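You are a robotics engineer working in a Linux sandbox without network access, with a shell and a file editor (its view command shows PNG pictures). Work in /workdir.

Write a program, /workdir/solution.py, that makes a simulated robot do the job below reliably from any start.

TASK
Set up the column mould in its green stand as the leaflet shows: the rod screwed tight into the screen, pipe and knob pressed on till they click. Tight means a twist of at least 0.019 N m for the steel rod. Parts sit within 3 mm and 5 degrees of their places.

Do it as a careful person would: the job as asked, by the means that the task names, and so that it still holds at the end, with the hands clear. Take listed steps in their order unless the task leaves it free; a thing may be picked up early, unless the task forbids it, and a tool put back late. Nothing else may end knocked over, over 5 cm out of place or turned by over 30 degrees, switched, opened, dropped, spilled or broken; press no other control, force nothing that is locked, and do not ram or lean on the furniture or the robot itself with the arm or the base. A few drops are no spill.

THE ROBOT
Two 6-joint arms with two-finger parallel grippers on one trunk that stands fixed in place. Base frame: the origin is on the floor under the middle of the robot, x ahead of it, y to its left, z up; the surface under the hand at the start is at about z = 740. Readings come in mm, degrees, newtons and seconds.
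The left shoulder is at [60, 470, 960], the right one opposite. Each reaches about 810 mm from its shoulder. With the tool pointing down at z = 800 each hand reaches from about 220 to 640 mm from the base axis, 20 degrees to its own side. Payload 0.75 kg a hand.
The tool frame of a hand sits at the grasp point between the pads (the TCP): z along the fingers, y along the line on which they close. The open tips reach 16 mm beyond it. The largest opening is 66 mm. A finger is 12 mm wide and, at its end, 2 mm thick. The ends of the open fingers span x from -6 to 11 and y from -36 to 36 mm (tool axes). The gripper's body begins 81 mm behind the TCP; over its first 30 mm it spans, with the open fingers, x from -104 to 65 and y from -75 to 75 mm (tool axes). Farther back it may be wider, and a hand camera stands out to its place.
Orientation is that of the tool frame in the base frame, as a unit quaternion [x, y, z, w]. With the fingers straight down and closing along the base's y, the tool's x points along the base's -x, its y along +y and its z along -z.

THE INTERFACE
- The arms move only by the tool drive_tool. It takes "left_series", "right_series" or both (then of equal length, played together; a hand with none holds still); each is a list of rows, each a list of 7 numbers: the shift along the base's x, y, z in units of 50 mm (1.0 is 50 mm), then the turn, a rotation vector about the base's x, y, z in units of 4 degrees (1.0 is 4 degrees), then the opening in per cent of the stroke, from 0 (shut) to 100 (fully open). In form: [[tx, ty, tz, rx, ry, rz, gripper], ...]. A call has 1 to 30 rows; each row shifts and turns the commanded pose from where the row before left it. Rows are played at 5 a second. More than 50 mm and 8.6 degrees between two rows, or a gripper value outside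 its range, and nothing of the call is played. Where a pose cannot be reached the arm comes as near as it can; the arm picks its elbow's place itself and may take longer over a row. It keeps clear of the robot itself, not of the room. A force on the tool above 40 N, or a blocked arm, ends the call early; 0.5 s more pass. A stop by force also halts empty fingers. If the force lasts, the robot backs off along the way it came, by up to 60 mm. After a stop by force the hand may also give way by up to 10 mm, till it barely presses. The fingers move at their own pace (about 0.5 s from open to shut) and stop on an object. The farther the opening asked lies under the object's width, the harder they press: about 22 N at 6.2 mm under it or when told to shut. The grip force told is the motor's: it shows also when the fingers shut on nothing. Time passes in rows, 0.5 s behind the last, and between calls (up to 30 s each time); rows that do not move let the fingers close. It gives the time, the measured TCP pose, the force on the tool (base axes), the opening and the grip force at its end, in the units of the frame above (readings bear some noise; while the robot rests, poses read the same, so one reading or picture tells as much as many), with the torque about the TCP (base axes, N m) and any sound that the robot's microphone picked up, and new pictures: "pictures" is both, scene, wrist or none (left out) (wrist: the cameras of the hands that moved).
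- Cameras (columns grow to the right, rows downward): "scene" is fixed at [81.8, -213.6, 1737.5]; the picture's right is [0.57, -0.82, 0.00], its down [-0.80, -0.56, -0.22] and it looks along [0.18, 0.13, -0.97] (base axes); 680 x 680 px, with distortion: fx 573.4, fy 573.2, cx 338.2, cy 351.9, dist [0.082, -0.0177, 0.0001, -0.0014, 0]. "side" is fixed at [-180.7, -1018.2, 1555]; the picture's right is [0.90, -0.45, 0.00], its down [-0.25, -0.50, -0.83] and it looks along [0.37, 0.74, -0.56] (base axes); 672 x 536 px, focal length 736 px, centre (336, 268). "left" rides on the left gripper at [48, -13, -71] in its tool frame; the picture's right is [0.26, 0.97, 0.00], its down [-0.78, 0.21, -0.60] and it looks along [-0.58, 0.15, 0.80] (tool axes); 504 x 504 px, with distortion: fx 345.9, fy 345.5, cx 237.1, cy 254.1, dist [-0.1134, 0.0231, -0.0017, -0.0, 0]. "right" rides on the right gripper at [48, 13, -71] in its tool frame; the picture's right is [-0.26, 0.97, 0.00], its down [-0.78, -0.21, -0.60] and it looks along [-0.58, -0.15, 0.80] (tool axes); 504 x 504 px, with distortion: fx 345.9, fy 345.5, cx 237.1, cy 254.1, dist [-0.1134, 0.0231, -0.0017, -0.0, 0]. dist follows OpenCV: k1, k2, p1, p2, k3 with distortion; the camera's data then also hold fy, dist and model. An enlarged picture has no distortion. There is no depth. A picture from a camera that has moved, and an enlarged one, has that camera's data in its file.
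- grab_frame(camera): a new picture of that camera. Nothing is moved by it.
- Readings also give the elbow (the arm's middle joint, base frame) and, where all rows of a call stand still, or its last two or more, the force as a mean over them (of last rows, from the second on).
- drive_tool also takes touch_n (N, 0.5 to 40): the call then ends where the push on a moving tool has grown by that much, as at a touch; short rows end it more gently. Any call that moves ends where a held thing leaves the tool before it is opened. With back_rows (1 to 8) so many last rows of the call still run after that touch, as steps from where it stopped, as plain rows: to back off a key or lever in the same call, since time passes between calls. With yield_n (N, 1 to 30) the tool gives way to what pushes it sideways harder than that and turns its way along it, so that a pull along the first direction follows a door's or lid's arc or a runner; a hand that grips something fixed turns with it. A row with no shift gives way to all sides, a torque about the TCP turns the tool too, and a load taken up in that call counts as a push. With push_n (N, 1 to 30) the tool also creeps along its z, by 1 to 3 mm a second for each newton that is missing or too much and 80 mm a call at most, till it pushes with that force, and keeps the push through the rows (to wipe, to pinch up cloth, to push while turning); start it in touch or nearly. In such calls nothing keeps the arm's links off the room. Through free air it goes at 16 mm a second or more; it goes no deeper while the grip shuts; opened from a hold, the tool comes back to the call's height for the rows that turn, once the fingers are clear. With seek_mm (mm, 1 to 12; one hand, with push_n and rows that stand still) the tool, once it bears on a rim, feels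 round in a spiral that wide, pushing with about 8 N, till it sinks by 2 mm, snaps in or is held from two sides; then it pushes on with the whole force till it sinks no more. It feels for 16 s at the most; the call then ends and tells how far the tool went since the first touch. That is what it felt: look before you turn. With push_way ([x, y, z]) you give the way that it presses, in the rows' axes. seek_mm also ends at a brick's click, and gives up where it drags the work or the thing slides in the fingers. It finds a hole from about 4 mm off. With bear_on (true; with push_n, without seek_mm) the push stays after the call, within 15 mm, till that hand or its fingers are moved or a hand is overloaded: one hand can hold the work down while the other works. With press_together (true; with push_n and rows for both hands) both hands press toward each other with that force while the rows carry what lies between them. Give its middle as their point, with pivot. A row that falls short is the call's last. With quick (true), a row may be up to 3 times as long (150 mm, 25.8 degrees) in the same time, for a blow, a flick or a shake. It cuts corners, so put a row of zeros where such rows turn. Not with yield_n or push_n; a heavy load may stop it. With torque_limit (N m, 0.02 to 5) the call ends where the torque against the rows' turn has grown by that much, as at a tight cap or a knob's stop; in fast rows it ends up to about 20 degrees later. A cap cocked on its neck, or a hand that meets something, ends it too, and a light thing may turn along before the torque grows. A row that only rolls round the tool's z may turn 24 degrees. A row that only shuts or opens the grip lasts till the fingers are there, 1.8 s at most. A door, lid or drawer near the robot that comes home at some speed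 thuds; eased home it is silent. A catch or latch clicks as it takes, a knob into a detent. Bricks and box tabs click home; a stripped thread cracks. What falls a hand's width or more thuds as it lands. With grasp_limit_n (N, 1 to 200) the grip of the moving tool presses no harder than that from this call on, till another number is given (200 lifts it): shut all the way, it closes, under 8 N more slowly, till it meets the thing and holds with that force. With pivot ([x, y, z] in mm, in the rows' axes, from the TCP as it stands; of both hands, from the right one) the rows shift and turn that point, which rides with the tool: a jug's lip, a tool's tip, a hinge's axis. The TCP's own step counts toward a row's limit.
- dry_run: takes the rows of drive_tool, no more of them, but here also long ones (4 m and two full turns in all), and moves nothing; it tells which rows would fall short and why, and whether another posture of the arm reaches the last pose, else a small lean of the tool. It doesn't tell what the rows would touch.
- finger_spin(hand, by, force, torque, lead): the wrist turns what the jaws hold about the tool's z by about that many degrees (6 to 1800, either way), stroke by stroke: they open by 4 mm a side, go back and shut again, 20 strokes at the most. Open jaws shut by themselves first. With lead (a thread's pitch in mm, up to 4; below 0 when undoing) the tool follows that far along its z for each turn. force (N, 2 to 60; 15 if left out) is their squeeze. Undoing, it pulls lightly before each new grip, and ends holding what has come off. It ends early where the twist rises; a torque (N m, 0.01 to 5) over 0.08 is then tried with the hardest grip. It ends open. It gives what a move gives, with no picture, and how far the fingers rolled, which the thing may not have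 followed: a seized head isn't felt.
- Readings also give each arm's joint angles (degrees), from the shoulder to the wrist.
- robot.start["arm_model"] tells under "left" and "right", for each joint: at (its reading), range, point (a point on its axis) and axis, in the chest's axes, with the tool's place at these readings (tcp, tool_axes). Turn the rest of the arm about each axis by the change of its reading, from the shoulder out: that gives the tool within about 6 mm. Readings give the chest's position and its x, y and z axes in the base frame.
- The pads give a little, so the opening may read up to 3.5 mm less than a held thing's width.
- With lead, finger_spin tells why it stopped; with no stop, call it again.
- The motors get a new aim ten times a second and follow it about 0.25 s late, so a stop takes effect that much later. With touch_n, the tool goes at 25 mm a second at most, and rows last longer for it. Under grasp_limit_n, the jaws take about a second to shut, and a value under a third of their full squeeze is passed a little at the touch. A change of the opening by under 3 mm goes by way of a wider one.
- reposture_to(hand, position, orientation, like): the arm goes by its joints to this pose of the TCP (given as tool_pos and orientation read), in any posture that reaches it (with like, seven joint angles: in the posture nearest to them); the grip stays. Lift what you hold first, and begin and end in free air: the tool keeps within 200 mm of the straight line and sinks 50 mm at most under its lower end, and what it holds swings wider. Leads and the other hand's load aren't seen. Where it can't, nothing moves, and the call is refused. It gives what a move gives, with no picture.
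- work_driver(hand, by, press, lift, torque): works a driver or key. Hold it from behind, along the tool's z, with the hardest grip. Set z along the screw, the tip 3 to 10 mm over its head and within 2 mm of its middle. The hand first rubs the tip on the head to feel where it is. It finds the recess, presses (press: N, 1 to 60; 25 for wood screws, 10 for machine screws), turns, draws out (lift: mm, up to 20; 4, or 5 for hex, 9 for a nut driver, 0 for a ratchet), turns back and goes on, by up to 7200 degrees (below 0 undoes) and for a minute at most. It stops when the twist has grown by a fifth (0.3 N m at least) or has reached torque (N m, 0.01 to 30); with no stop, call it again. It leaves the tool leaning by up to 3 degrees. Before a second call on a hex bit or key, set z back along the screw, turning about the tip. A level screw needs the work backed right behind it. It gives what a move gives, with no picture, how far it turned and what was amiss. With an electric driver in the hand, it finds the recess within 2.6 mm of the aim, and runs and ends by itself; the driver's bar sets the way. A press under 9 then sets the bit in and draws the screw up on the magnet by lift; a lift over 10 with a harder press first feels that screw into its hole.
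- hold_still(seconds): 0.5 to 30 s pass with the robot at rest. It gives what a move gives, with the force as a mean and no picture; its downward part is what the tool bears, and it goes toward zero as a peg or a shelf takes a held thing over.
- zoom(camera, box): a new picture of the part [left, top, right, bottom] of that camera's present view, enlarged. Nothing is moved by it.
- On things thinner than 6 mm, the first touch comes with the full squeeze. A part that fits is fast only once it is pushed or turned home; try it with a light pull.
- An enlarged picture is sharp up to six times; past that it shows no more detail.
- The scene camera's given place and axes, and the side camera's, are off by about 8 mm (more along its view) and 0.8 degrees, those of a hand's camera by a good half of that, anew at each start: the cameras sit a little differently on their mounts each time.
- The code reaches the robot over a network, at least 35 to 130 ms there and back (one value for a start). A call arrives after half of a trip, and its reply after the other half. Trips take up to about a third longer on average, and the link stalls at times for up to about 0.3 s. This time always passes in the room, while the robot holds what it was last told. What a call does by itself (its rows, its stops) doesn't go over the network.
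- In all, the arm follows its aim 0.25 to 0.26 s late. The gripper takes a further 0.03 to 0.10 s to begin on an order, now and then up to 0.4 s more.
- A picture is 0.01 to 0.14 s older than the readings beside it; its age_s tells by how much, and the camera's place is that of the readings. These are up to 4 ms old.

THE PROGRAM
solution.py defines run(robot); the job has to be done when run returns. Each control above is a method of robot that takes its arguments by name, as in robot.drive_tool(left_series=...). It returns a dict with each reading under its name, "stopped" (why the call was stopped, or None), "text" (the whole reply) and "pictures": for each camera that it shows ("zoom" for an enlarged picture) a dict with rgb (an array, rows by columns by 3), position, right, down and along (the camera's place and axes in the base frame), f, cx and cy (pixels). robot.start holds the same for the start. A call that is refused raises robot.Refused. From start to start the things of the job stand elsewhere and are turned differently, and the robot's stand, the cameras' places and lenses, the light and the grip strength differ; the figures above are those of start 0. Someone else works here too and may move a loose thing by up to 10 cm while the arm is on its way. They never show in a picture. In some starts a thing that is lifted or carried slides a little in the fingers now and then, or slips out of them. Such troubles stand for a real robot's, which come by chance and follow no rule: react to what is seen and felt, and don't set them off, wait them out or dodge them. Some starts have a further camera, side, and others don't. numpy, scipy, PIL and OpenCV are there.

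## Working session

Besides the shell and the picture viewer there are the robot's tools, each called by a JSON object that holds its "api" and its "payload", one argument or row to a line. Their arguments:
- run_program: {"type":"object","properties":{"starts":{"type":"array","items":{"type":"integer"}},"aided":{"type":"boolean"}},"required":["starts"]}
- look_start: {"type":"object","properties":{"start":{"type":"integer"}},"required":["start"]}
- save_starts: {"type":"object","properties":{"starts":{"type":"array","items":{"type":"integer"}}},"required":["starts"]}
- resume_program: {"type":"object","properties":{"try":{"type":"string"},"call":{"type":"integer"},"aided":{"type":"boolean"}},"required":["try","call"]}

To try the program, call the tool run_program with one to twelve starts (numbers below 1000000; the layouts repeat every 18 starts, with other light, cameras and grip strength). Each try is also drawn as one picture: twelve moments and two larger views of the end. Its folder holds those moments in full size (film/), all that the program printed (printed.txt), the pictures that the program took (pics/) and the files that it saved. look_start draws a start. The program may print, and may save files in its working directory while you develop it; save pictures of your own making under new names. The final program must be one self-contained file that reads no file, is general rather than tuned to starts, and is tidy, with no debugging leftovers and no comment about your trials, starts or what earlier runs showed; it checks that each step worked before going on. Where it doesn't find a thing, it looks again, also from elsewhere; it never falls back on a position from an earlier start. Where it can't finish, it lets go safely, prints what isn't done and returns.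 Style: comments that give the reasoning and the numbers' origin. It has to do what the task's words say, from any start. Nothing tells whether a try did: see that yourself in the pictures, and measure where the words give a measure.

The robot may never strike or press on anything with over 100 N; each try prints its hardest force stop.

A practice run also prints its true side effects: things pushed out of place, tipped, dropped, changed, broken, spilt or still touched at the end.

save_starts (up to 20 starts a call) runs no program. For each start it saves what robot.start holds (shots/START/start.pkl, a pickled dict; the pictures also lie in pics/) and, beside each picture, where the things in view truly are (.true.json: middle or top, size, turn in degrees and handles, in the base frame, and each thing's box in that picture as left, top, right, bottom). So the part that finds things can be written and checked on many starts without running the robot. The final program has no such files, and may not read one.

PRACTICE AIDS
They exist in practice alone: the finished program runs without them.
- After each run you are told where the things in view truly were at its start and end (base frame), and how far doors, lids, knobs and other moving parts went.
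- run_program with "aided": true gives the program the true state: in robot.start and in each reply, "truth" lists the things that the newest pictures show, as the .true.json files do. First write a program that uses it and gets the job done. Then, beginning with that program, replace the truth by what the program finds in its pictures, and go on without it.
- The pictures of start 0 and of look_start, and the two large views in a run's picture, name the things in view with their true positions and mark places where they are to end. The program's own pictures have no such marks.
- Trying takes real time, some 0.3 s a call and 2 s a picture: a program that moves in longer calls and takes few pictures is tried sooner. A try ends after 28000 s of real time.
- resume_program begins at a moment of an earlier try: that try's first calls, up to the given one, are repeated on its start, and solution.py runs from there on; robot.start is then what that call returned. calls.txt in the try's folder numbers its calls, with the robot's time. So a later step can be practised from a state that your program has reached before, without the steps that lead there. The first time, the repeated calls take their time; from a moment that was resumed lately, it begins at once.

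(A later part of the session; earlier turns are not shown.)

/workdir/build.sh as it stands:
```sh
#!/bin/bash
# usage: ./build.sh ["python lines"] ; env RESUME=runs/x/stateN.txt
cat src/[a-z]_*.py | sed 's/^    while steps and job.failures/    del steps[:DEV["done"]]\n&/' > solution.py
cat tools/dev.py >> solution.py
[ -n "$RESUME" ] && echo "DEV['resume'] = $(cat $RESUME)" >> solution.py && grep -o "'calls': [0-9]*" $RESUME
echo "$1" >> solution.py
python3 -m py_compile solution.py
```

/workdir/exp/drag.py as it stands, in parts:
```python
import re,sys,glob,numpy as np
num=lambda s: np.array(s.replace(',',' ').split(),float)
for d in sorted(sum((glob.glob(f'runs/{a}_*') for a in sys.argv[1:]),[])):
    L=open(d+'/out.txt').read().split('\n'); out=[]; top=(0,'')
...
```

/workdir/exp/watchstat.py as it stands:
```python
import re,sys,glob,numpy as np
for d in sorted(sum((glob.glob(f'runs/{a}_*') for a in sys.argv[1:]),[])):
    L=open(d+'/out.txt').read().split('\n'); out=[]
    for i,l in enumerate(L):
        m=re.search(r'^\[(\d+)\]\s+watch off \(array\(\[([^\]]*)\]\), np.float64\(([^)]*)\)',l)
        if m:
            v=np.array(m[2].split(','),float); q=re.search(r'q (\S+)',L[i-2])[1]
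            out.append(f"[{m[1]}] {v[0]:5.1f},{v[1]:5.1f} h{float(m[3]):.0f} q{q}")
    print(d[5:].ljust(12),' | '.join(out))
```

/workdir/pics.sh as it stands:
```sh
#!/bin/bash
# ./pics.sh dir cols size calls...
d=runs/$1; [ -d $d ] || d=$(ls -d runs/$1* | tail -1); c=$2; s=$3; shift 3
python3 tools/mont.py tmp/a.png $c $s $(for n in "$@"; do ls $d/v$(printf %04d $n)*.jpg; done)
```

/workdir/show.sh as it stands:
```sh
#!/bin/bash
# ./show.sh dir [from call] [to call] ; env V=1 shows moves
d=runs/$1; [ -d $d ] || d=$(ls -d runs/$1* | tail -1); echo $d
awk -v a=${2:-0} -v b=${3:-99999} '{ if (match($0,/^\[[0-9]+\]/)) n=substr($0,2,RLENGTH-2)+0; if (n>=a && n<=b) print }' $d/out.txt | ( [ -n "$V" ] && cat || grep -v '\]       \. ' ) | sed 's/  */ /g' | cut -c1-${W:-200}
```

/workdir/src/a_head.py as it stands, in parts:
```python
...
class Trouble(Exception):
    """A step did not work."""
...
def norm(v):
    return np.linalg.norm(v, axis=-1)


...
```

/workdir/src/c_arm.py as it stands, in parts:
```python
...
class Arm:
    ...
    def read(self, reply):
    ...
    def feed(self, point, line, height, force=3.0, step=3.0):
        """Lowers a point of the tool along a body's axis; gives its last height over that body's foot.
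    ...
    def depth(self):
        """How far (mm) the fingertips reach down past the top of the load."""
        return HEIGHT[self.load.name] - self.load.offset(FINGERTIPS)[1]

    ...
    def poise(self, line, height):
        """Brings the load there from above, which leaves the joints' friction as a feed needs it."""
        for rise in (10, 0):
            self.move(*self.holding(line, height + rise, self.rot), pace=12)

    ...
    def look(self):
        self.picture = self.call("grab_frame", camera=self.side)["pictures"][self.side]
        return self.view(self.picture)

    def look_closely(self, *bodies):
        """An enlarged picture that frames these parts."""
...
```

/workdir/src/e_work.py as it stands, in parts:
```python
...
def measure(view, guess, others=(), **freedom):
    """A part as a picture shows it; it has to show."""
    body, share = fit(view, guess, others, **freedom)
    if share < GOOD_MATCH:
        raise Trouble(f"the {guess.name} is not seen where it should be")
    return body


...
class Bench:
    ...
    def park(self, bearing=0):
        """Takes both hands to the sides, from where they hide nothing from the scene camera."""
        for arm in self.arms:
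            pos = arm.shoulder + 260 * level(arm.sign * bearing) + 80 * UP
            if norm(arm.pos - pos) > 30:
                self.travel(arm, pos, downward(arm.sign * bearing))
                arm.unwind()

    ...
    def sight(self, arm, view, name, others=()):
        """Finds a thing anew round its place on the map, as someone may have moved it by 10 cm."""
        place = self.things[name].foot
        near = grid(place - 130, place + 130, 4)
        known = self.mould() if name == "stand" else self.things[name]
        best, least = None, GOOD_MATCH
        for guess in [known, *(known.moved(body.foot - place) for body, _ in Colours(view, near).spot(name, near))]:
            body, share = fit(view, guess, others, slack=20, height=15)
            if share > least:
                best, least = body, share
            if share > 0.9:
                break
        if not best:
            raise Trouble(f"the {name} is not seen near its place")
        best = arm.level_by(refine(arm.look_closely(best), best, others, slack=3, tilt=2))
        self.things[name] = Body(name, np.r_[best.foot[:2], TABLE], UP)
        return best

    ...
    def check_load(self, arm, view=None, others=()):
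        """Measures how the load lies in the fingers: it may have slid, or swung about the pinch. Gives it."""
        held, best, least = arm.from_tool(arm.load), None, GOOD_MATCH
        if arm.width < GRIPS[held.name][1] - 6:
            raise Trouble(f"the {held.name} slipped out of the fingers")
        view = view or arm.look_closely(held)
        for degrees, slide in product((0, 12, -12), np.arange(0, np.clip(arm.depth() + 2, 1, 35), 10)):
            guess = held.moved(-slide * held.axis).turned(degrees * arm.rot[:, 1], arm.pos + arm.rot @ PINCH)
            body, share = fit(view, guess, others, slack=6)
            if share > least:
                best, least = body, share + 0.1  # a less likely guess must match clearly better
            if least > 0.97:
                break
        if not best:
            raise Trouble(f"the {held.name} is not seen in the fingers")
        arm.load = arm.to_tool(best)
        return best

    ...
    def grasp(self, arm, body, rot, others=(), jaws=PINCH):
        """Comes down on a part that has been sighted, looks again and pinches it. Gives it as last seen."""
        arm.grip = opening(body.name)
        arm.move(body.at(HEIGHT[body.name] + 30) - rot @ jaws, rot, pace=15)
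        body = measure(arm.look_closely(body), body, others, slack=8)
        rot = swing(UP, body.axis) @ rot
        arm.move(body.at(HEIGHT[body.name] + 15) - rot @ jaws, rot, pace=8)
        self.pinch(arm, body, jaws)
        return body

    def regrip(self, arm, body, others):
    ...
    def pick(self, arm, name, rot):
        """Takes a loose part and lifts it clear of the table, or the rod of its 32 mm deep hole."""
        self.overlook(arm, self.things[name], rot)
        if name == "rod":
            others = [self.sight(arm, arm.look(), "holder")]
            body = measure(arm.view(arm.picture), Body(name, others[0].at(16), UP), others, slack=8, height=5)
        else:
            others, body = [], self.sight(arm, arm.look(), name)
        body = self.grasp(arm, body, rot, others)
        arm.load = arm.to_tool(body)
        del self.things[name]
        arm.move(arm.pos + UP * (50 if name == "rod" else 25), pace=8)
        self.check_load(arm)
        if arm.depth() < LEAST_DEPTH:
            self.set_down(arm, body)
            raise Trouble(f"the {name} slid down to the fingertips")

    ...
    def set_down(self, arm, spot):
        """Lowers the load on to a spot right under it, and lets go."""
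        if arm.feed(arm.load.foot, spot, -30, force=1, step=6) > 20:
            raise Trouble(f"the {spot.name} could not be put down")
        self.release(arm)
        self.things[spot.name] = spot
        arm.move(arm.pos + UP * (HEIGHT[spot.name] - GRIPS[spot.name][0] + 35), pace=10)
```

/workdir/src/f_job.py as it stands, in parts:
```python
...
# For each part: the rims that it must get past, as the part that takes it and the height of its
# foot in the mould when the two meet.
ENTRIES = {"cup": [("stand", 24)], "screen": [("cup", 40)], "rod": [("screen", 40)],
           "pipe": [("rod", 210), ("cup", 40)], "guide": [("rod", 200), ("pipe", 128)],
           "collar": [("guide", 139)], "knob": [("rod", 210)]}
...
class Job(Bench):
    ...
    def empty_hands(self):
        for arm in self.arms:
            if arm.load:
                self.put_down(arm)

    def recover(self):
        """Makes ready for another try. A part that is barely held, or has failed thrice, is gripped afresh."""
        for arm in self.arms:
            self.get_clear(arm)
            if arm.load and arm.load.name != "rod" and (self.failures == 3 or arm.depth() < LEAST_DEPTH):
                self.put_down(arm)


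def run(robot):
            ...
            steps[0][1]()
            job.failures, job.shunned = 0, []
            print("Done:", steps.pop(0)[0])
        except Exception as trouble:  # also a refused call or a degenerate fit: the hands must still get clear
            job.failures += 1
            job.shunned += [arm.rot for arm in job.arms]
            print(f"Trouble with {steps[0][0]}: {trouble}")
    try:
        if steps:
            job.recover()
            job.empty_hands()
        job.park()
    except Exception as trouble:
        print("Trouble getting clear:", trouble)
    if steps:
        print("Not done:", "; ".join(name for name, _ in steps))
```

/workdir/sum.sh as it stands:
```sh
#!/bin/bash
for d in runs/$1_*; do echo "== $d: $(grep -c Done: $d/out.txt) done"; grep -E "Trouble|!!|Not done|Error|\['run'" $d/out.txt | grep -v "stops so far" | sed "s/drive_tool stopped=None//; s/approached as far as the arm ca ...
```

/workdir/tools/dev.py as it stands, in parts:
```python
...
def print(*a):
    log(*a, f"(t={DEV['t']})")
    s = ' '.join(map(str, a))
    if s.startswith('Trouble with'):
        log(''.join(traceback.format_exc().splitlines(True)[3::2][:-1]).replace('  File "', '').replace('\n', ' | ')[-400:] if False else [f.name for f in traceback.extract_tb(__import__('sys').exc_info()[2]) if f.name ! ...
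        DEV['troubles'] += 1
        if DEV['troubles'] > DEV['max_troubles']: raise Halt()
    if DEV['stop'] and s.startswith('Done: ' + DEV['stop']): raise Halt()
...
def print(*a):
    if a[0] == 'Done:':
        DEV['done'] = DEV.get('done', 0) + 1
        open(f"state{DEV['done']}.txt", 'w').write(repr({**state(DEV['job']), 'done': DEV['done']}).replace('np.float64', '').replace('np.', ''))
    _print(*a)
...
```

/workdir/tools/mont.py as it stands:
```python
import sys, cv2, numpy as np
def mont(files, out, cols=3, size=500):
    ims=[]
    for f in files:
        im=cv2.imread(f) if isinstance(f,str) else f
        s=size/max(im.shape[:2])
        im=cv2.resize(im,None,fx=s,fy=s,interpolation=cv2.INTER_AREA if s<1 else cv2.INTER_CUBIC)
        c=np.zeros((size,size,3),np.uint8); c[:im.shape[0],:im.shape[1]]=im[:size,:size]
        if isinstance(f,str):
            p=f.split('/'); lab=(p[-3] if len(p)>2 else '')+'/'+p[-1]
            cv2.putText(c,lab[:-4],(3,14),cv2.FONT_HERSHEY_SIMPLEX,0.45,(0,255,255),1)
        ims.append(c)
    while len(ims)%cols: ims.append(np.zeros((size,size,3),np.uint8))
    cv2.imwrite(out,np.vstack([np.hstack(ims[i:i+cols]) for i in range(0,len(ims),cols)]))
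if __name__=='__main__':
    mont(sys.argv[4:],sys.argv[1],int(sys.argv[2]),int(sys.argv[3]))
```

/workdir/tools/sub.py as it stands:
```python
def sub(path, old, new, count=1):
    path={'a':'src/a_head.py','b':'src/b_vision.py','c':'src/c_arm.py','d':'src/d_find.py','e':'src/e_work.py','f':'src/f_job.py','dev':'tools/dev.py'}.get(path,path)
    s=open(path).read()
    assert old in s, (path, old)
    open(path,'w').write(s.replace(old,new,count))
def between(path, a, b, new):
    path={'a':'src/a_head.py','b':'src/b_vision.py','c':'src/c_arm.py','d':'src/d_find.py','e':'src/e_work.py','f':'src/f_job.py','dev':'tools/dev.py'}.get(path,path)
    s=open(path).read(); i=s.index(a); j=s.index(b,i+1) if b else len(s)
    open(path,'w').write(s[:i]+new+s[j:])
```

```bash
cd /workdir && python3 - <<'EOF'
exec(open('tools/sub.py').read())
sub('a','''import re
from dataclasses''','''import re
from contextlib import suppress
from dataclasses''')
sub('e','''        for degrees, slide in product((0, 12, -12), np.arange(0, np.clip(arm.depth() + 2, 1, 35), 10)):
''','''        for degrees, slide in product((0, 12, -12, 24, -24), np.arange(0, np.clip(arm.depth() + 2, 1, 35), 10)):
            if least > 0.97 or best and abs(degrees) > 12:
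                break
''')
sub('e','''            if least > 0.97:
                break
        if not best:
            raise Trouble(f"the {held.name} is not seen in the fingers")''','''        if not best:
            raise Trouble(f"the {held.name} is not seen in the fingers")''')
sub('e','''            self.check_load(arm)
            arm.poise(spot, 18)''','''            with suppress(Trouble):  # seen or not, it has to be put down
                self.check_load(arm)
            arm.poise(spot, 18)''')
sub('e','''        if arm.feed(arm.load.foot, spot, -30, force=1, step=6) > 20:
''','''        step = norm((arm.pos - arm.shoulder)[:2]) / 80  # the arm is stiffer near its shoulder
        if arm.feed(arm.load.foot, spot, -30, force=1, step=step) > 20:
''')
sub('f','''    try:
        if steps:
            job.recover()
            job.empty_hands()
        job.park()
    except Exception as trouble:
        print("Trouble getting clear:", trouble)
''','''    for leaving in (job.recover, job.empty_hands, job.park) if steps else (job.park,):
        try:
            leaving()
        except Exception as trouble:
            print("Trouble getting clear:", trouble)
''')
EOF
./build.sh "DEV['max_troubles']=8"; grep -h "slipped\|slid down\|thud" runs/04[4-9]_*/out.txt | cut -c1-150 | sort | uniq | head -30
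```

```text
[388] Trouble with the pipe in the cup: the pipe slid down to the fingertips (t=545.8)
[390]    !! drive_tool stopped=stopped in row 5 (right hand): the held thing left the tool; the commanded pose is now the measured one ['heard: thud',
[415] Trouble with the pipe in the cup: the pipe slid down to the fingertips (t=578.8)
[558] Trouble with the pipe in the cup: the pipe slipped out of the fingers (t=803.8)
[560]    !! drive_tool stopped=None ['heard: thud']
```

{"api": "run_program", "payload": {
  "starts": [76,85,86,87,88,89,90,91,92,93,94,95],
  "aided": true
}}

```text
start 76: the program ran to its end; ended at 935 s after 712 calls; force stops 0; side effects: none; picture: runs/053_start76/film.png
truly, at the start (base frame, mm): iron stand middle [535.0, 41.0, 752.0], turned 89.0 degrees; end cup middle [368.0, 162.0, 753.0], turned 18.0 degrees; flower screen middle [299.0, -231.0, 751.0], turned -180.0 degrees; rod guide middle [450.0, -97.0, 750.0], turned 51.0 degrees; pouring collar middle [576.0, 176.0, 760.0], turned -44.0 degrees; steel rod middle [561.0, -142.0, 843.0], turned -98.0 degrees; mould pipe middle [478.0, 202.0, 795.0], turned 149.0 degrees; pull knob middle [336.0, 41.0, 751.0], turned -154.0 degrees; rod holder middle [561.0, -142.0, 764.0], turned -98.0 degrees; column mould leaflet middle [783.0, -53.0, 873.0], turned -85.0 degrees
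truly, at the end (base frame, mm): iron stand middle [377.0, -80.0, 752.0], turned 79.0 degrees; end cup middle [377.0, -80.0, 767.0], turned -98.0 degrees; flower screen middle [377.0, -80.0, 769.0], turned 169.0 degrees; rod guide middle [377.0, -80.0, 869.0], turned 130.0 degrees; pouring collar middle [377.0, -80.0, 891.0], turned -44.0 degrees; steel rod middle [377.0, -80.0, 863.0], turned 78.0 degrees; mould pipe middle [377.0, -80.0, 813.0], turned 169.0 degrees; pull knob middle [377.0, -80.0, 949.0], turned -118.0 degrees
done 14 troubles 1 calls 712 t 934.7 cpu 118

start 85: the program ran to its end; ended at 543 s after 369 calls; force stops 0; side effects: none; picture: runs/053_start85/film.png
truly, at the start (base frame, mm): iron stand middle [425.0, -70.0, 752.0], turned -81.0 degrees; end cup middle [326.0, 74.0, 753.0], turned -83.0 degrees; flower screen middle [561.0, 85.0, 751.0], turned 18.0 degrees; rod guide middle [405.0, -279.0, 750.0], turned 175.0 degrees; pouring collar middle [279.0, 187.0, 760.0], turned -23.0 degrees; steel rod middle [518.0, -253.0, 843.0], turned -73.0 degrees; mould pipe middle [408.0, 95.0, 795.0], turned 177.0 degrees; pull knob middle [458.0, -387.0, 751.0], turned 83.0 degrees; rod holder middle [518.0, -253.0, 764.0], turned -73.0 degrees
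truly, at the end (base frame, mm): iron stand middle [301.0, -51.0, 752.0], turned -82.0 degrees; end cup middle [301.0, -51.0, 767.0], turned -114.0 degrees; flower screen middle [302.0, -46.0, 769.0], turned 7.0 degrees; rod guide middle [405.0, -279.0, 750.0], turned 175.0 degrees; pouring collar middle [279.0, 187.0, 760.0], turned -23.0 degrees; steel rod middle [302.0, -46.0, 867.0], turned -145.0 degrees; mould pipe middle [408.0, 95.0, 795.0], turned 177.0 degrees; pull knob middle [458.0, -387.0, 751.0], turned 83.0 degrees; rod holder middle [515.0, -254.0, 764.0], turned -73.0 degrees
done 5 troubles 6 calls 369 t 542.6 cpu 87

start 86: the program ran to its end; ended at 824 s after 682 calls; force stops 0; side effects: none; picture: runs/053_start86/film.png
truly, at the start (base frame, mm): iron stand middle [497.0, -52.0, 752.0], turned -98.0 degrees; end cup middle [297.0, -164.0, 753.0], turned -8.0 degrees; flower screen middle [308.0, -366.0, 751.0], turned -96.0 degrees; rod guide middle [363.0, -243.0, 750.0], turned 92.0 degrees; pouring collar middle [316.0, 258.0, 760.0], turned 44.0 degrees; steel rod middle [472.0, -240.0, 843.0], turned -58.0 degrees; mould pipe middle [387.0, 107.0, 795.0], turned 112.0 degrees; pull knob middle [241.0, -239.0, 751.0], turned -174.0 degrees; rod holder middle [472.0, -240.0, 764.0], turned -58.0 degrees
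truly, at the end (base frame, mm): iron stand middle [304.0, -43.0, 752.0], turned -90.0 degrees; end cup middle [305.0, -43.0, 767.0], turned -32.0 degrees; flower screen middle [305.0, -43.0, 769.0], turned -173.0 degrees; rod guide middle [305.0, -43.0, 869.0], turned 130.0 degrees; pouring collar middle [305.0, -43.0, 891.0], turned -43.0 degrees; steel rod middle [305.0, -43.0, 863.0], turned 5.0 degrees; mould pipe middle [305.0, -43.0, 813.0], turned 130.0 degrees; pull knob middle [305.0, -43.0, 949.0], turned 105.0 degrees; rod holder middle [472.0, -240.0, 764.0], turned -58.0 degrees
done 14 troubles 0 calls 682 t 824.4 cpu 99

start 87: the program ran to its end; ended at 837 s after 664 calls; force stops 0; side effects: none; picture: runs/053_start87/film.png
truly, at the start (base frame, mm): iron stand middle [364.0, -25.0, 752.0], turned -90.0 degrees; end cup middle [326.0, 93.0, 753.0], turned 173.0 degrees; flower screen middle [326.0, -186.0, 751.0], turned 174.0 degrees; rod guide middle [331.0, -308.0, 750.0], turned 101.0 degrees; pouring collar middle [440.0, 206.0, 760.0], turned 81.0 degrees; steel rod middle [418.0, -165.0, 843.0], turned -90.0 degrees; mould pipe middle [273.0, 345.0, 795.0], turned -169.0 degrees; pull knob middle [509.0, -87.0, 751.0], turned -145.0 degrees; rod holder middle [418.0, -165.0, 764.0], turned -90.0 degrees; column mould leaflet middle [691.0, 96.0, 873.0], turned -81.0 degrees
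truly, at the end (base frame, mm): iron stand middle [274.0, -49.0, 752.0], turned -86.0 degrees; end cup middle [275.0, -50.0, 767.0], turned 150.0 degrees; flower screen middle [275.0, -50.0, 769.0], turned 146.0 degrees; rod guide middle [275.0, -49.0, 869.0], turned 133.0 degrees; pouring collar middle [275.0, -49.0, 891.0], turned 94.0 degrees; steel rod middle [275.0, -50.0, 863.0], turned -30.0 degrees; mould pipe middle [275.0, -50.0, 813.0], turned -158.0 degrees; pull knob middle [275.0, -50.0, 949.0], turned -107.0 degrees; rod holder middle [417.0, -166.0, 764.0], turned -90.0 degrees
done 14 troubles 0 calls 664 t 836.5 cpu 122

start 88: the program ran to its end; ended at 851 s after 681 calls; force stops 0; side effects: none; picture: runs/053_start88/film.png
truly, at the start (base frame, mm): iron stand middle [359.0, -23.0, 752.0], turned -81.0 degrees; end cup middle [270.0, 114.0, 753.0], turned 130.0 degrees; flower screen middle [391.0, 122.0, 751.0], turned -98.0 degrees; rod guide middle [395.0, -340.0, 750.0], turned 106.0 degrees; pouring collar middle [352.0, 241.0, 760.0], turned 177.0 degrees; steel rod middle [410.0, -169.0, 843.0], turned -85.0 degrees; mould pipe middle [471.0, 111.0, 795.0], turned -31.0 degrees; pull knob middle [484.0, -38.0, 751.0], turned -9.0 degrees; rod holder middle [410.0, -169.0, 764.0], turned -85.0 degrees
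truly, at the end (base frame, mm): iron stand middle [276.0, -56.0, 752.0], turned -78.0 degrees; end cup middle [277.0, -56.0, 767.0], turned 170.0 degrees; flower screen middle [277.0, -57.0, 769.0], turned -145.0 degrees; rod guide middle [277.0, -57.0, 869.0], turned 147.0 degrees; pouring collar middle [276.0, -57.0, 891.0], turned -149.0 degrees; steel rod middle [277.0, -57.0, 863.0], turned 36.0 degrees; mould pipe middle [277.0, -56.0, 813.0], turned -51.0 degrees; pull knob middle [277.0, -57.0, 949.0], turned 8.0 degrees; rod holder middle [410.0, -169.0, 764.0], turned -85.0 degrees
done 14 troubles 0 calls 681 t 851.4 cpu 119

start 89: the program ran to its end; ended at 1025 s after 773 calls; force stops 0; side effects: none; picture: runs/053_start89/film.png
truly, at the start (base frame, mm): iron stand middle [315.0, 84.0, 752.0], turned 169.0 degrees; end cup middle [477.0, 123.0, 753.0], turned -93.0 degrees; flower screen middle [421.0, -293.0, 751.0], turned 38.0 degrees; rod guide middle [376.0, -117.0, 750.0], turned -28.0 degrees; pouring collar middle [510.0, -56.0, 760.0], turned 146.0 degrees; steel rod middle [537.0, -230.0, 843.0], turned -64.0 degrees; mould pipe middle [398.0, 277.0, 795.0], turned 142.0 degrees; pull knob middle [254.0, -93.0, 751.0], turned -148.0 degrees; rod holder middle [537.0, -230.0, 764.0], turned -64.0 degrees; column mould leaflet middle [730.0, -53.0, 873.0], turned -91.0 degrees
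truly, at the end (base frame, mm): iron stand middle [298.0, -56.0, 752.0], turned 168.0 degrees; end cup middle [298.0, -56.0, 767.0], turned -135.0 degrees; flower screen middle [297.0, -56.0, 769.0], turned -1.0 degrees; rod guide middle [297.0, -57.0, 869.0], turned 26.0 degrees; pouring collar middle [297.0, -56.0, 891.0], turned 164.0 degrees; steel rod middle [297.0, -56.0, 863.0], turned 40.0 degrees; mould pipe middle [298.0, -56.0, 813.0], turned 71.0 degrees; pull knob middle [297.0, -56.0, 949.0], turned 72.0 degrees; rod holder middle [536.0, -231.0, 764.0], turned -64.0 degrees
done 14 troubles 1 calls 773 t 1025.1 cpu 168

start 90: the program ran to its end; ended at 1026 s after 754 calls; force stops 0; side effects: none; picture: runs/053_start90/film.png
truly, at the start (base frame, mm): iron stand middle [402.0, -37.0, 752.0], turned 5.0 degrees; end cup middle [474.0, 163.0, 753.0], turned 149.0 degrees; flower screen middle [324.0, -408.0, 751.0], turned -115.0 degrees; rod guide middle [285.0, -298.0, 750.0], turned -140.0 degrees; pouring collar middle [241.0, 115.0, 760.0], turned -49.0 degrees; steel rod middle [398.0, -278.0, 843.0], turned -90.0 degrees; mould pipe middle [253.0, -13.0, 795.0], turned -131.0 degrees; pull knob middle [402.0, -410.0, 751.0], turned -21.0 degrees; rod holder middle [398.0, -278.0, 764.0], turned -90.0 degrees; column mould leaflet middle [644.0, -205.0, 873.0], turned -100.0 degrees
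truly, at the end (base frame, mm): iron stand middle [282.0, -56.0, 752.0], turned 7.0 degrees; end cup middle [282.0, -55.0, 767.0], turned 120.0 degrees; flower screen middle [283.0, -55.0, 769.0], turned -162.0 degrees; rod guide middle [283.0, -55.0, 869.0], turned -100.0 degrees; pouring collar middle [282.0, -54.0, 891.0], turned 21.0 degrees; steel rod middle [283.0, -55.0, 863.0], turned -8.0 degrees; mould pipe middle [282.0, -55.0, 813.0], turned -163.0 degrees; pull knob middle [283.0, -55.0, 949.0], turned 17.0 degrees; rod holder middle [398.0, -279.0, 764.0], turned -90.0 degrees
done 14 troubles 1 calls 754 t 1026.1 cpu 123

start 91: the program ran to its end; ended at 944 s after 702 calls; force stops 0; side effects: none; picture: runs/053_start91/film.png
truly, at the start (base frame, mm): iron stand middle [478.0, -4.0, 752.0], turned 169.0 degrees; end cup middle [258.0, 116.0, 753.0], turned -80.0 degrees; flower screen middle [454.0, 143.0, 751.0], turned 154.0 degrees; rod guide middle [282.0, -155.0, 750.0], turned 99.0 degrees; pouring collar middle [324.0, -20.0, 760.0], turned 128.0 degrees; steel rod middle [402.0, -166.0, 843.0], turned -64.0 degrees; mould pipe middle [519.0, 241.0, 795.0], turned -150.0 degrees; pull knob middle [303.0, -290.0, 751.0], turned -174.0 degrees; rod holder middle [402.0, -166.0, 764.0], turned -64.0 degrees; column mould leaflet middle [692.0, -76.0, 873.0], turned -87.0 degrees
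truly, at the end (base frame, mm): iron stand middle [290.0, -32.0, 752.0], turned 171.0 degrees; end cup middle [290.0, -33.0, 767.0], turned -19.0 degrees; flower screen middle [291.0, -33.0, 769.0], turned -158.0 degrees; rod guide middle [291.0, -33.0, 869.0], turned 122.0 degrees; pouring collar middle [291.0, -33.0, 891.0], turned 133.0 degrees; steel rod middle [291.0, -33.0, 863.0], turned -169.0 degrees; mould pipe middle [290.0, -33.0, 813.0], turned -172.0 degrees; pull knob middle [291.0, -33.0, 949.0], turned -100.0 degrees; rod holder middle [401.0, -167.0, 764.0], turned -64.0 degrees
done 14 troubles 0 calls 702 t 943.9 cpu 138

start 92: the program ran to its end; ended at 954 s after 758 calls; force stops 0; side effects: none; picture: runs/053_start92/film.png
truly, at the start (base frame, mm): iron stand middle [520.0, -86.0, 752.0], turned 2.0 degrees; end cup middle [648.0, 33.0, 753.0], turned 3.0 degrees; flower screen middle [565.0, -432.0, 751.0], turned 160.0 degrees; rod guide middle [388.0, -149.0, 750.0], turned -177.0 degrees; pouring collar middle [462.0, 194.0, 760.0], turned -71.0 degrees; steel rod middle [499.0, -249.0, 843.0], turned -92.0 degrees; mould pipe middle [558.0, 43.0, 795.0], turned -173.0 degrees; pull knob middle [365.0, -328.0, 751.0], turned 117.0 degrees; rod holder middle [499.0, -249.0, 764.0], turned -92.0 degrees; column mould leaflet middle [831.0, -136.0, 873.0], turned -102.0 degrees
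truly, at the end (base frame, mm): iron stand middle [396.0, -93.0, 752.0], turned 1.0 degrees; end cup middle [396.0, -92.0, 767.0], turned 16.0 degrees; flower screen middle [397.0, -91.0, 769.0], turned 33.0 degrees; rod guide middle [396.0, -92.0, 869.0], turned -176.0 degrees; pouring collar middle [397.0, -92.0, 891.0], turned -35.0 degrees; steel rod middle [397.0, -91.0, 863.0], turned -97.0 degrees; mould pipe middle [396.0, -92.0, 813.0], turned 147.0 degrees; pull knob middle [397.0, -91.0, 949.0], turned 155.0 degrees; rod holder middle [499.0, -249.0, 764.0], turned -92.0 degrees
done 14 troubles 0 calls 758 t 953.8 cpu 108

start 93: the program ran to its end; ended at 945 s after 695 calls; force stops 0; side effects: none; picture: runs/053_start93/film.png
truly, at the start (base frame, mm): iron stand middle [419.0, 3.0, 752.0], turned -86.0 degrees; end cup middle [277.0, 57.0, 753.0], turned -159.0 degrees; flower screen middle [443.0, -142.0, 751.0], turned -19.0 degrees; rod guide middle [392.0, -310.0, 750.0], turned 89.0 degrees; pouring collar middle [303.0, 180.0, 760.0], turned -100.0 degrees; steel rod middle [539.0, -170.0, 843.0], turned -100.0 degrees; mould pipe middle [436.0, 149.0, 795.0], turned -25.0 degrees; pull knob middle [258.0, -81.0, 751.0], turned 78.0 degrees; rod holder middle [539.0, -170.0, 764.0], turned -100.0 degrees
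truly, at the end (base frame, mm): iron stand middle [297.0, -70.0, 752.0], turned -81.0 degrees; end cup middle [297.0, -70.0, 767.0], turned 149.0 degrees; flower screen middle [298.0, -71.0, 769.0], turned -108.0 degrees; rod guide middle [297.0, -70.0, 869.0], turned 124.0 degrees; pouring collar middle [297.0, -69.0, 891.0], turned -56.0 degrees; steel rod middle [298.0, -71.0, 863.0], turned -52.0 degrees; mould pipe middle [297.0, -70.0, 813.0], turned -18.0 degrees; pull knob middle [298.0, -71.0, 949.0], turned -16.0 degrees
done 14 troubles 1 calls 695 t 944.7 cpu 112

start 94: the program ran to its end; ended at 895 s after 725 calls; force stops 0; side effects: none; picture: runs/053_start94/film.png
truly, at the start (base frame, mm): iron stand middle [535.0, 41.0, 752.0], turned 89.0 degrees; end cup middle [368.0, 162.0, 753.0], turned 18.0 degrees; flower screen middle [299.0, -231.0, 751.0], turned -180.0 degrees; rod guide middle [450.0, -97.0, 750.0], turned 51.0 degrees; pouring collar middle [576.0, 176.0, 760.0], turned -44.0 degrees; steel rod middle [561.0, -142.0, 843.0], turned -98.0 degrees; mould pipe middle [478.0, 202.0, 795.0], turned 149.0 degrees; pull knob middle [336.0, 41.0, 751.0], turned -154.0 degrees; rod holder middle [561.0, -142.0, 764.0], turned -98.0 degrees
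truly, at the end (base frame, mm): iron stand middle [363.0, -74.0, 752.0], turned 86.0 degrees; end cup middle [364.0, -74.0, 767.0], turned 52.0 degrees; flower screen middle [364.0, -74.0, 769.0], turned 79.0 degrees; rod guide middle [364.0, -74.0, 869.0], turned 44.0 degrees; pouring collar middle [363.0, -74.0, 891.0], turned -46.0 degrees; steel rod middle [364.0, -74.0, 863.0], turned 0.0 degrees; mould pipe middle [364.0, -74.0, 813.0], turned 169.0 degrees; pull knob middle [364.0, -74.0, 949.0], turned -112.0 degrees
done 14 troubles 1 calls 725 t 894.9 cpu 121

start 95: the program ran to its end; ended at 914 s after 697 calls; force stops 0; side effects: none; picture: runs/053_start95/film.png
truly, at the start (base frame, mm): iron stand middle [457.0, 19.0, 752.0], turned 169.0 degrees; end cup middle [316.0, -73.0, 753.0], turned -75.0 degrees; flower screen middle [417.0, -312.0, 751.0], turned -47.0 degrees; rod guide middle [318.0, -181.0, 750.0], turned 105.0 degrees; pouring collar middle [405.0, 264.0, 760.0], turned 122.0 degrees; steel rod middle [439.0, -178.0, 843.0], turned -124.0 degrees; mould pipe middle [321.0, 83.0, 795.0], turned -156.0 degrees; pull knob middle [614.0, -70.0, 751.0], turned -53.0 degrees; rod holder middle [438.0, -178.0, 764.0], turned -124.0 degrees
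truly, at the end (base frame, mm): iron stand middle [344.0, -41.0, 752.0], turned 176.0 degrees; end cup middle [345.0, -41.0, 767.0], turned -84.0 degrees; flower screen middle [344.0, -41.0, 769.0], turned -38.0 degrees; rod guide middle [344.0, -41.0, 869.0], turned 139.0 degrees; pouring collar middle [344.0, -40.0, 891.0], turned 154.0 degrees; steel rod middle [344.0, -41.0, 863.0], turned 3.0 degrees; mould pipe middle [345.0, -41.0, 813.0], turned 169.0 degrees; pull knob middle [344.0, -41.0, 949.0], turned -32.0 degrees; rod holder middle [438.0, -179.0, 764.0], turned -124.0 degrees
done 14 troubles 0 calls 697 t 914.0 cpu 112
```

```bash
cd /workdir; ./sum.sh 053 | grep -v snap; python3 exp/watchstat.py 053
```

```text
== runs/053_start76: 14 done
[106] Trouble with the cup in the stand: the stand is not seen near its place (t=189.0)
[106] ['put_in', 'lay_in', 'bring', 'carry_over', 'sight']
== runs/053_start85: 5 done
[249] Trouble with the rod screwed tight: the rod is not seen where it should be (t=319.8)
[249] ['tighten_rod', 'grasp', 'measure']
[272] Trouble with the rod screwed tight: the rod is not seen where it should be (t=360.9)
[272] ['tighten_rod', 'grasp', 'measure']
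[295] Trouble with the rod screwed tight: the rod is not seen where it should be (t=401.9)
[295] ['tighten_rod', 'grasp', 'measure']
[318] Trouble with the rod screwed tight: the rod is not seen where it should be (t=443.9)
[318] ['tighten_rod', 'grasp', 'measure']
[341] Trouble with the rod screwed tight: the rod is not seen where it should be (t=485.4)
[341] ['tighten_rod', 'grasp', 'measure']
[364] Trouble with the rod screwed tight: the rod is not seen where it should be (t=527.3)
[364] ['tighten_rod', 'grasp', 'measure']
[369] Not done: the rod screwed tight; the pipe in the cup; the pipe clicked home; the guide on the pipe; the pipe still fast under the guide; the collar in the guide; the pipe still fast un
== runs/053_start86: 14 done
== runs/053_start87: 14 done
== runs/053_start88: 14 done
== runs/053_start89: 14 done
[30] Trouble with bringing the stand within reach: the guide is not seen where it should be (t=49.6)
[30] ['make_site', 'site', 'shift', 'pick', 'grasp', 'measure']
== runs/053_start90: 14 done
[101] !! drive_tool stopped=stopped in row 8 (left hand): the held thing left the tool; the commanded pose is now the measured one ['stopped in row 8 (left hand): the held thing left the too
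[101] Trouble with the cup in the stand: stopped in row 8 (left hand): the held thing left the tool; the commanded pose is now the measured one (t=153.9)
[101] ['put_in', 'lay_in', 'bring', 'carry_over', 'travel', 'follow', 'drive']
== runs/053_start91: 14 done
== runs/053_start92: 14 done
== runs/053_start93: 14 done
[643] Trouble with the knob on the rod: the knob is not seen where it should be (t=874.0)
[643] ['put_in', 'lay_in', 'bring', 'fetch', 'pick', 'grasp', 'measure']
== runs/053_start94: 14 done
[97] Trouble with the cup in the stand: the cup is not seen where it should be (t=163.0)
[97] ['put_in', 'lay_in', 'bring', 'fetch', 'pick', 'grasp', 'measure']
== runs/053_start95: 14 done
053_start76  [443]   7.3,  5.4 h224 q0.97 | [450]  -2.1, -1.6 h214 q0.98 | [473]  -1.2, -1.0 h48 q0.96
053_start85  
053_start86  [410]  -0.2, 12.9 h218 q0.96 | [417]  -0.9, -0.5 h213 q0.96 | [438]   3.9,  1.2 h47 q0.97 | [448]  -0.1,  1.0 h48 q0.93
053_start87  [411]   9.2,  0.1 h215 q0.94 | [417]  -0.3, -1.2 h217 q0.95 | [439]  -1.0,  1.1 h49 q0.90
053_start88  [412]  11.3,  9.8 h213 q0.97 | [419]   0.1, -1.2 h214 q0.96 | [443]  -7.6, -1.9 h46 q0.91 | [450]   0.6, -0.1 h49 q0.91
053_start89  [491]   3.5,  5.0 h217 q0.96 | [498]  -1.0, -2.2 h216 q0.94 | [522]  -0.6, -1.1 h49 q0.91
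053_start90  [500]  -8.3, -3.1 h214 q0.96 | [509]   0.3, -0.8 h217 q0.95 | [532]   2.9, -1.5 h50 q0.88
053_start91  [446]  -5.0, -2.3 h219 q0.97 | [453]   1.0, -0.6 h214 q0.97 | [474]  -3.0,  0.4 h48 q0.91
053_start92  [488]  10.9, -9.5 h213 q0.95 | [495]   0.3,  1.3 h217 q0.94 | [518]  -5.0,  1.9 h48 q0.91 | [524]   1.2, -1.4 h48 q0.89
053_start93  [433]   6.7, 17.3 h212 q0.96 | [439]   1.1, -1.4 h216 q0.98 | [461]   2.2,  0.8 h47 q0.93
053_start94  [465]   3.5, -1.5 h223 q0.97 | [493]  -0.9,  0.3 h45 q0.94 | [499]  -3.0,  0.1 h44 q0.93
053_start95  [443]   9.8,  4.0 h215 q0.98 | [449]   0.3, -0.8 h217 q0.97 | [471]  -3.1,  0.5 h47 q0.92
```

```bash
cd /workdir && W=190 ./show.sh 053_start85 195 275; ./pics.sh 053_start85 3 504 238 249 272
```

```text
runs/053_start85
[202] feed rod to 34: 39.0 n 12 miss [-0.7 1.5] push 5.6 | rod [295.0, -50.0] z779.0 t1 y-24.0
[203] fit rod [298.9 -54.8 783.3] tilt [-0.5 1.5] q 0.92 n 101 moved [ 0.6 -3. 0.1] | rod [295.0, -50.0] z779.0 t1 y-24.0
[203] load rod pinch [-2.5 0.2 0.9] h 117.1 axis [-18.5 -0. ] w 6.6
[206] screw twist 0.113 miss [ 0.5 -5.5] z 902.9 push 4.3 | rod [297.0, -47.0] z779.0 t0 y-142.0; screen [297.0, -47.0] z758.0 t0 y8.0; cup [300.0, -51.0] z754.0 t0 y-116.0
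[208] fit rod [295.1 -62.9 788.9] tilt [1.3 3.4] q 1.00 n 122 moved [-2.3 -3.2 0.5] | rod [297.0, -47.0] z793.0 t2 y-144.0
[208] load rod pinch [-2. 0.4 0.7] h 116.8 axis [-19.6 1.7] w 7.1
[209] fit cup [294.2 -55. 755.1] tilt [0.4 1.1] q 0.24 n 42 moved [-4.7 -1.7 -3.1] | cup [301.0, -50.0] z753.0 t6 y-115.0
[209] fit screen [294.6 -64.1 768.5] tilt [2.1 3. ] q 1.00 n 44 moved [-0.1 -0. 5.5] | screen [300.0, -45.0] z771.0 t2 y7.0
[224] feed rod to -20: -12.2 n 14 miss [1.4 0.3] push 2.9 | rod [299.0, -46.0] z779.0 t2 y-144.0
[226] grip right 26 -> 26.2
[227] Done: the rod in the screen (t=286.3)
[232] survey stand bias [ 8.5 -10.8] {'holder': [6, 0], 'stand': [7, -5], 'pipe': [4, -8], 'guide': [4, -1], 'collar': [5, -8], 'knob': [3, 1]}
[237] fit mould to rod [289.5 -59.7 732.4] tilt [-0.8 -1.6] q 0.91 n 114 moved [-19. -3.9 -7.6] | stand [301.0, -51.0] z740.0 t0 y-82.0
[238] fit mould to rod [289.1 -60. 732.3] tilt [-0.9 -1.8] q 0.93 n 122 moved [-0.4 -0.3 -0.1] | stand [301.0, -51.0] z740.0 t0 y-82.0
[238] skew right [-5.9 -1. 0.1]
[249] fit rod [286.9 -64.8 765.4] tilt [1. 2.6] q 0.19 n 189 moved [ 2. 3.9 -0.5] | rod [302.0, -46.0] z779.0 t0 y-145.0
[249] Trouble with the rod screwed tight: the rod is not seen where it should be (t=319.8)
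[249] ['run', 'tighten_rod', 'grasp', 'measure']
[255] survey stand bias [ 8.5 -10.8] {'holder': [6, 0], 'stand': [7, -5], 'pipe': [4, -8], 'guide': [4, -1], 'collar': [5, -8], 'knob': [3, 1]}
[260] fit mould to rod [286. -68.9 730.8] tilt [-0. -0.2] q 0.93 n 115 moved [-22.4 -13.1 -9.2] | stand [301.0, -51.0] z740.0 t0 y-82.0
[261] fit mould to rod [285.7 -69.1 730.7] tilt [0. 0.1] q 0.92 n 124 moved [-0.3 -0.2 -0.1] | stand [301.0, -51.0] z740.0 t0 y-82.0
[261] skew right [-5.8 -1. 0.1]
[272] fit rod [288.9 -59.5 763.8] tilt [0.4 0.2] q 0.19 n 193 moved [ 3.2 9.1 -2. ] | rod [302.0, -46.0] z779.0 t0 y-145.0
[272] Trouble with the rod screwed tight: the rod is not seen where it should be (t=360.9)
[272] ['run', 'tighten_rod', 'grasp', 'measure']
```

View /workdir/tmp/a.png

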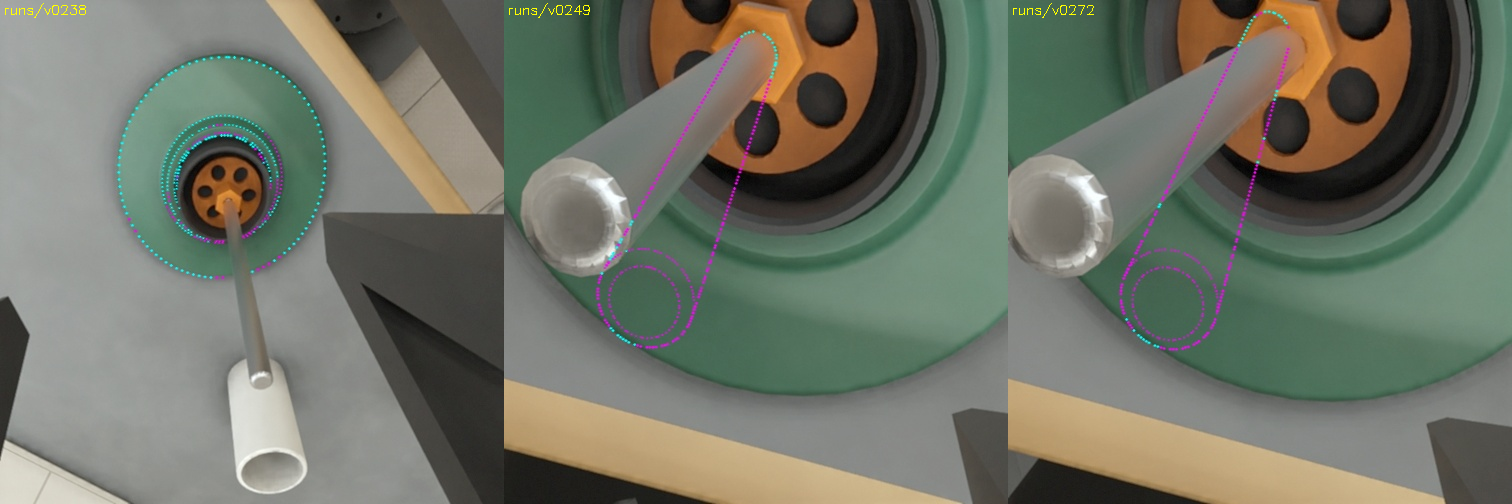

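```bash
cd /workdir && python3 - <<'EOF'
exec(open('tools/sub.py').read())
sub('e','''        body = measure(arm.look_closely(body), body, others, slack=8)
        rot = swing''','''        try:
            body = measure(arm.look_closely(body), body, others, slack=8)
        except Trouble:  # the hand's error has changed more than usual on the way here
            body = measure(arm.look(), body, others, slack=20, height=8)
            body = measure(arm.look_closely(body), body, others)
        rot = swing''')
sub('f','''# foot in the mould when the two meet.
''','''# foot in the mould when the two meet. The pipe gets there by the map alone, so it keeps 10 mm more.
''')
sub('f','"pipe": [("rod", 210), ("cup", 40)]','"pipe": [("rod", 220), ("cup", 40)]')
EOF
RESUME=runs/053_start85/state5.txt ./build.sh "DEV['max_troubles']=8"
```

```text
'calls': 227
```

{"api": "resume_program", "payload": {
  "try": "053_start85",
  "call": 227,
  "aided": true
}}

```text
start 85: the program ran to its end; ended at 553 s after 153 calls; force stops 0; side effects: none; picture: runs/054_start85/film.png
truly, at the start (base frame, mm): iron stand middle [425.0, -70.0, 752.0], turned -81.0 degrees; end cup middle [326.0, 74.0, 753.0], turned -83.0 degrees; flower screen middle [561.0, 85.0, 751.0], turned 18.0 degrees; rod guide middle [405.0, -279.0, 750.0], turned 175.0 degrees; pouring collar middle [279.0, 187.0, 760.0], turned -23.0 degrees; steel rod middle [518.0, -253.0, 843.0], turned -73.0 degrees; mould pipe middle [408.0, 95.0, 795.0], turned 177.0 degrees; pull knob middle [458.0, -387.0, 751.0], turned 83.0 degrees; rod holder middle [518.0, -253.0, 764.0], turned -73.0 degrees
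truly, at the end (base frame, mm): iron stand middle [301.0, -51.0, 752.0], turned -82.0 degrees; end cup middle [301.0, -51.0, 767.0], turned -114.0 degrees; flower screen middle [302.0, -46.0, 769.0], turned 7.0 degrees; rod guide middle [405.0, -279.0, 750.0], turned 175.0 degrees; pouring collar middle [279.0, 187.0, 760.0], turned -23.0 degrees; steel rod middle [302.0, -46.0, 867.0], turned -145.0 degrees; mould pipe middle [408.0, 95.0, 795.0], turned 177.0 degrees; pull knob middle [458.0, -387.0, 751.0], turned 83.0 degrees; rod holder middle [515.0, -254.0, 764.0], turned -73.0 degrees
done 5 troubles 6 calls 380 t 552.8 cpu 38
```

```bash
cd /workdir && V=1 W=190 ./show.sh 054_start85 236 276 | grep -v "survey\|move left"; ls runs/054_start85/*.jpg | head -12; ./pics.sh 054_start85 3 504 250 274 275
```

```text
runs/054_start85
[236] . move right [ 291.5 -261.3 1015.5] err [-5.8 0.1 -6. ] 1.0 F [-8.1 -8.7 -4.2]
[237] . move right [ 277.1 -102.3 996.9] err [-2. 2.4 -9.1] 0.4 F [ -8.5 -14. -6.7]
[238] . move right [ 278.8 -103.9 1003.9] err [-0.3 0.8 -2.1] 0.6 F [-2.1 -1.3 -9.3]
[239] fit mould to rod [289.6 -60. 732.3] tilt [-1. -1.6] q 0.93 n 114 moved [-18.8 -4.2 -7.7] | stand [301.0, -51.0] z740.0 t0 y-82.0
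[240] fit mould to rod [289.2 -60.2 732.4] tilt [-0.9 -1.7] q 0.94 n 122 moved [-0.4 -0.3 0.1] | stand [301.0, -51.0] z740.0 t0 y-82.0
[240] skew right [-5.7 -1. 0.1]
[250] . move right [281.9 -71.9 977.6] err [-0.4 -2.7 -4.5] 0.5 F [ -7.5 -15.5 -4.9]
[251] fit rod [281.4 -71.3 766. ] tilt [2.6 4.4] q 0.40 n 180 moved [-3.6 -3.1 -0.1] | rod [302.0, -46.0] z779.0 t0 y-145.0
[252] fit rod [302.5 -64.4 767.2] tilt [-1. 1.3] q 0.53 n 49 moved [17.5 3.8 1.1] | rod [302.0, -46.0] z779.0 t0 y-145.0
[252] Trouble with the rod screwed tight: the rod is not seen where it should be (t=320.1)
[252] ['run', 'tighten_rod', 'grasp', 'measure']
[253] . move right [ 281.5 -69.5 1002.6] err [-0.4 2.4 -4.4] 0.6 F [-1.4 -3.5 -9. ]
[254] . move right [ 290.7 -147.4 1011.4] err [1.5 2.2 1.3] 0.3 F [10.5 14.4 4.2]
[255] . move right [ 305.5 -308.9 1028.4] err [1. 0.9 3.4] 0.7 F [10.7 6.8 3.2]
[256] . move right [ 317.6 -473.3 1034.7] err [-2.2 -3.3 -5.3] 1.0 F [-10.3 1.6 -8.1]
[257] . move right [ 320.2 -470. 1039.6] err [ 0.4 0. -0.4] 0.2 F [ 1.3 -1.3 -8.6]
[259] . move right [ 315.9 -415.3 1036.7] err [1.6 2.5 1.9] 0.3 F [12.2 0.5 6. ]
[260] . move right [ 291.9 -264.7 1014.3] err [-4.8 -3.5 -6.1] 1.3 F [-8.9 -7.5 -4.7]
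[261] . move right [ 278.9 -102. 1002.2] err [-0.2 2.7 -3.8] 0.2 F [ -8.1 -14.9 -7.2]
[262] . move right [ 278.3 -102.7 1002.7] err [-0.8 2. -3.3] 0.6 F [ 1.1 2.2 -6. ]
[263] fit mould to rod [286.4 -68.2 730.9] tilt [-0.1 -0.1] q 0.93 n 116 moved [-22.1 -12.4 -9.1] | stand [301.0, -51.0] z740.0 t0 y-82.0
[264] fit mould to rod [286. -68.3 731.2] tilt [-0.1 0. ] q 0.91 n 123 moved [-0.4 -0.1 0.2] | stand [301.0, -51.0] z740.0 t0 y-82.0
[264] skew right [-5.7 -0.9 0.1]
[274] . move right [283.2 -73.1 977. ] err [ 0.1 -3.3 -5.2] 0.9 F [ -8. -14.8 -3.7]
[275] fit rod [281.6 -68.8 767.4] tilt [2.7 4.1] q 0.42 n 193 moved [-4. -0.5 1.2] | rod [302.0, -46.0] z779.0 t0 y-145.0
[276] fit rod [305.9 -82.3 767.9] tilt [0.5 2.2] q 0.59 n 44 moved [ 20.3 -14. 1.7] | rod [302.0, -46.0] z779.0 t0 y-145.0
[276] Trouble with the rod screwed tight: the rod is not seen where it should be (t=362.2)
[276] ['run', 'tighten_rod', 'grasp', 'measure']
runs/054_start85/v0239.jpg
runs/054_start85/v0240.jpg
runs/054_start85/v0251.jpg
runs/054_start85/v0252.jpg
runs/054_start85/v0263.jpg
runs/054_start85/v0264.jpg
runs/054_start85/v0275.jpg
runs/054_start85/v0276.jpg
runs/054_start85/v0287.jpg
runs/054_start85/v0288.jpg
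runs/054_start85/v0299.jpg
runs/054_start85/v0300.jpgls: cannot access 'runs/054_start85/v0250*.jpg': No such file or directory
ls: cannot access 'runs/054_start85/v0274*.jpg': No such file or directory
```

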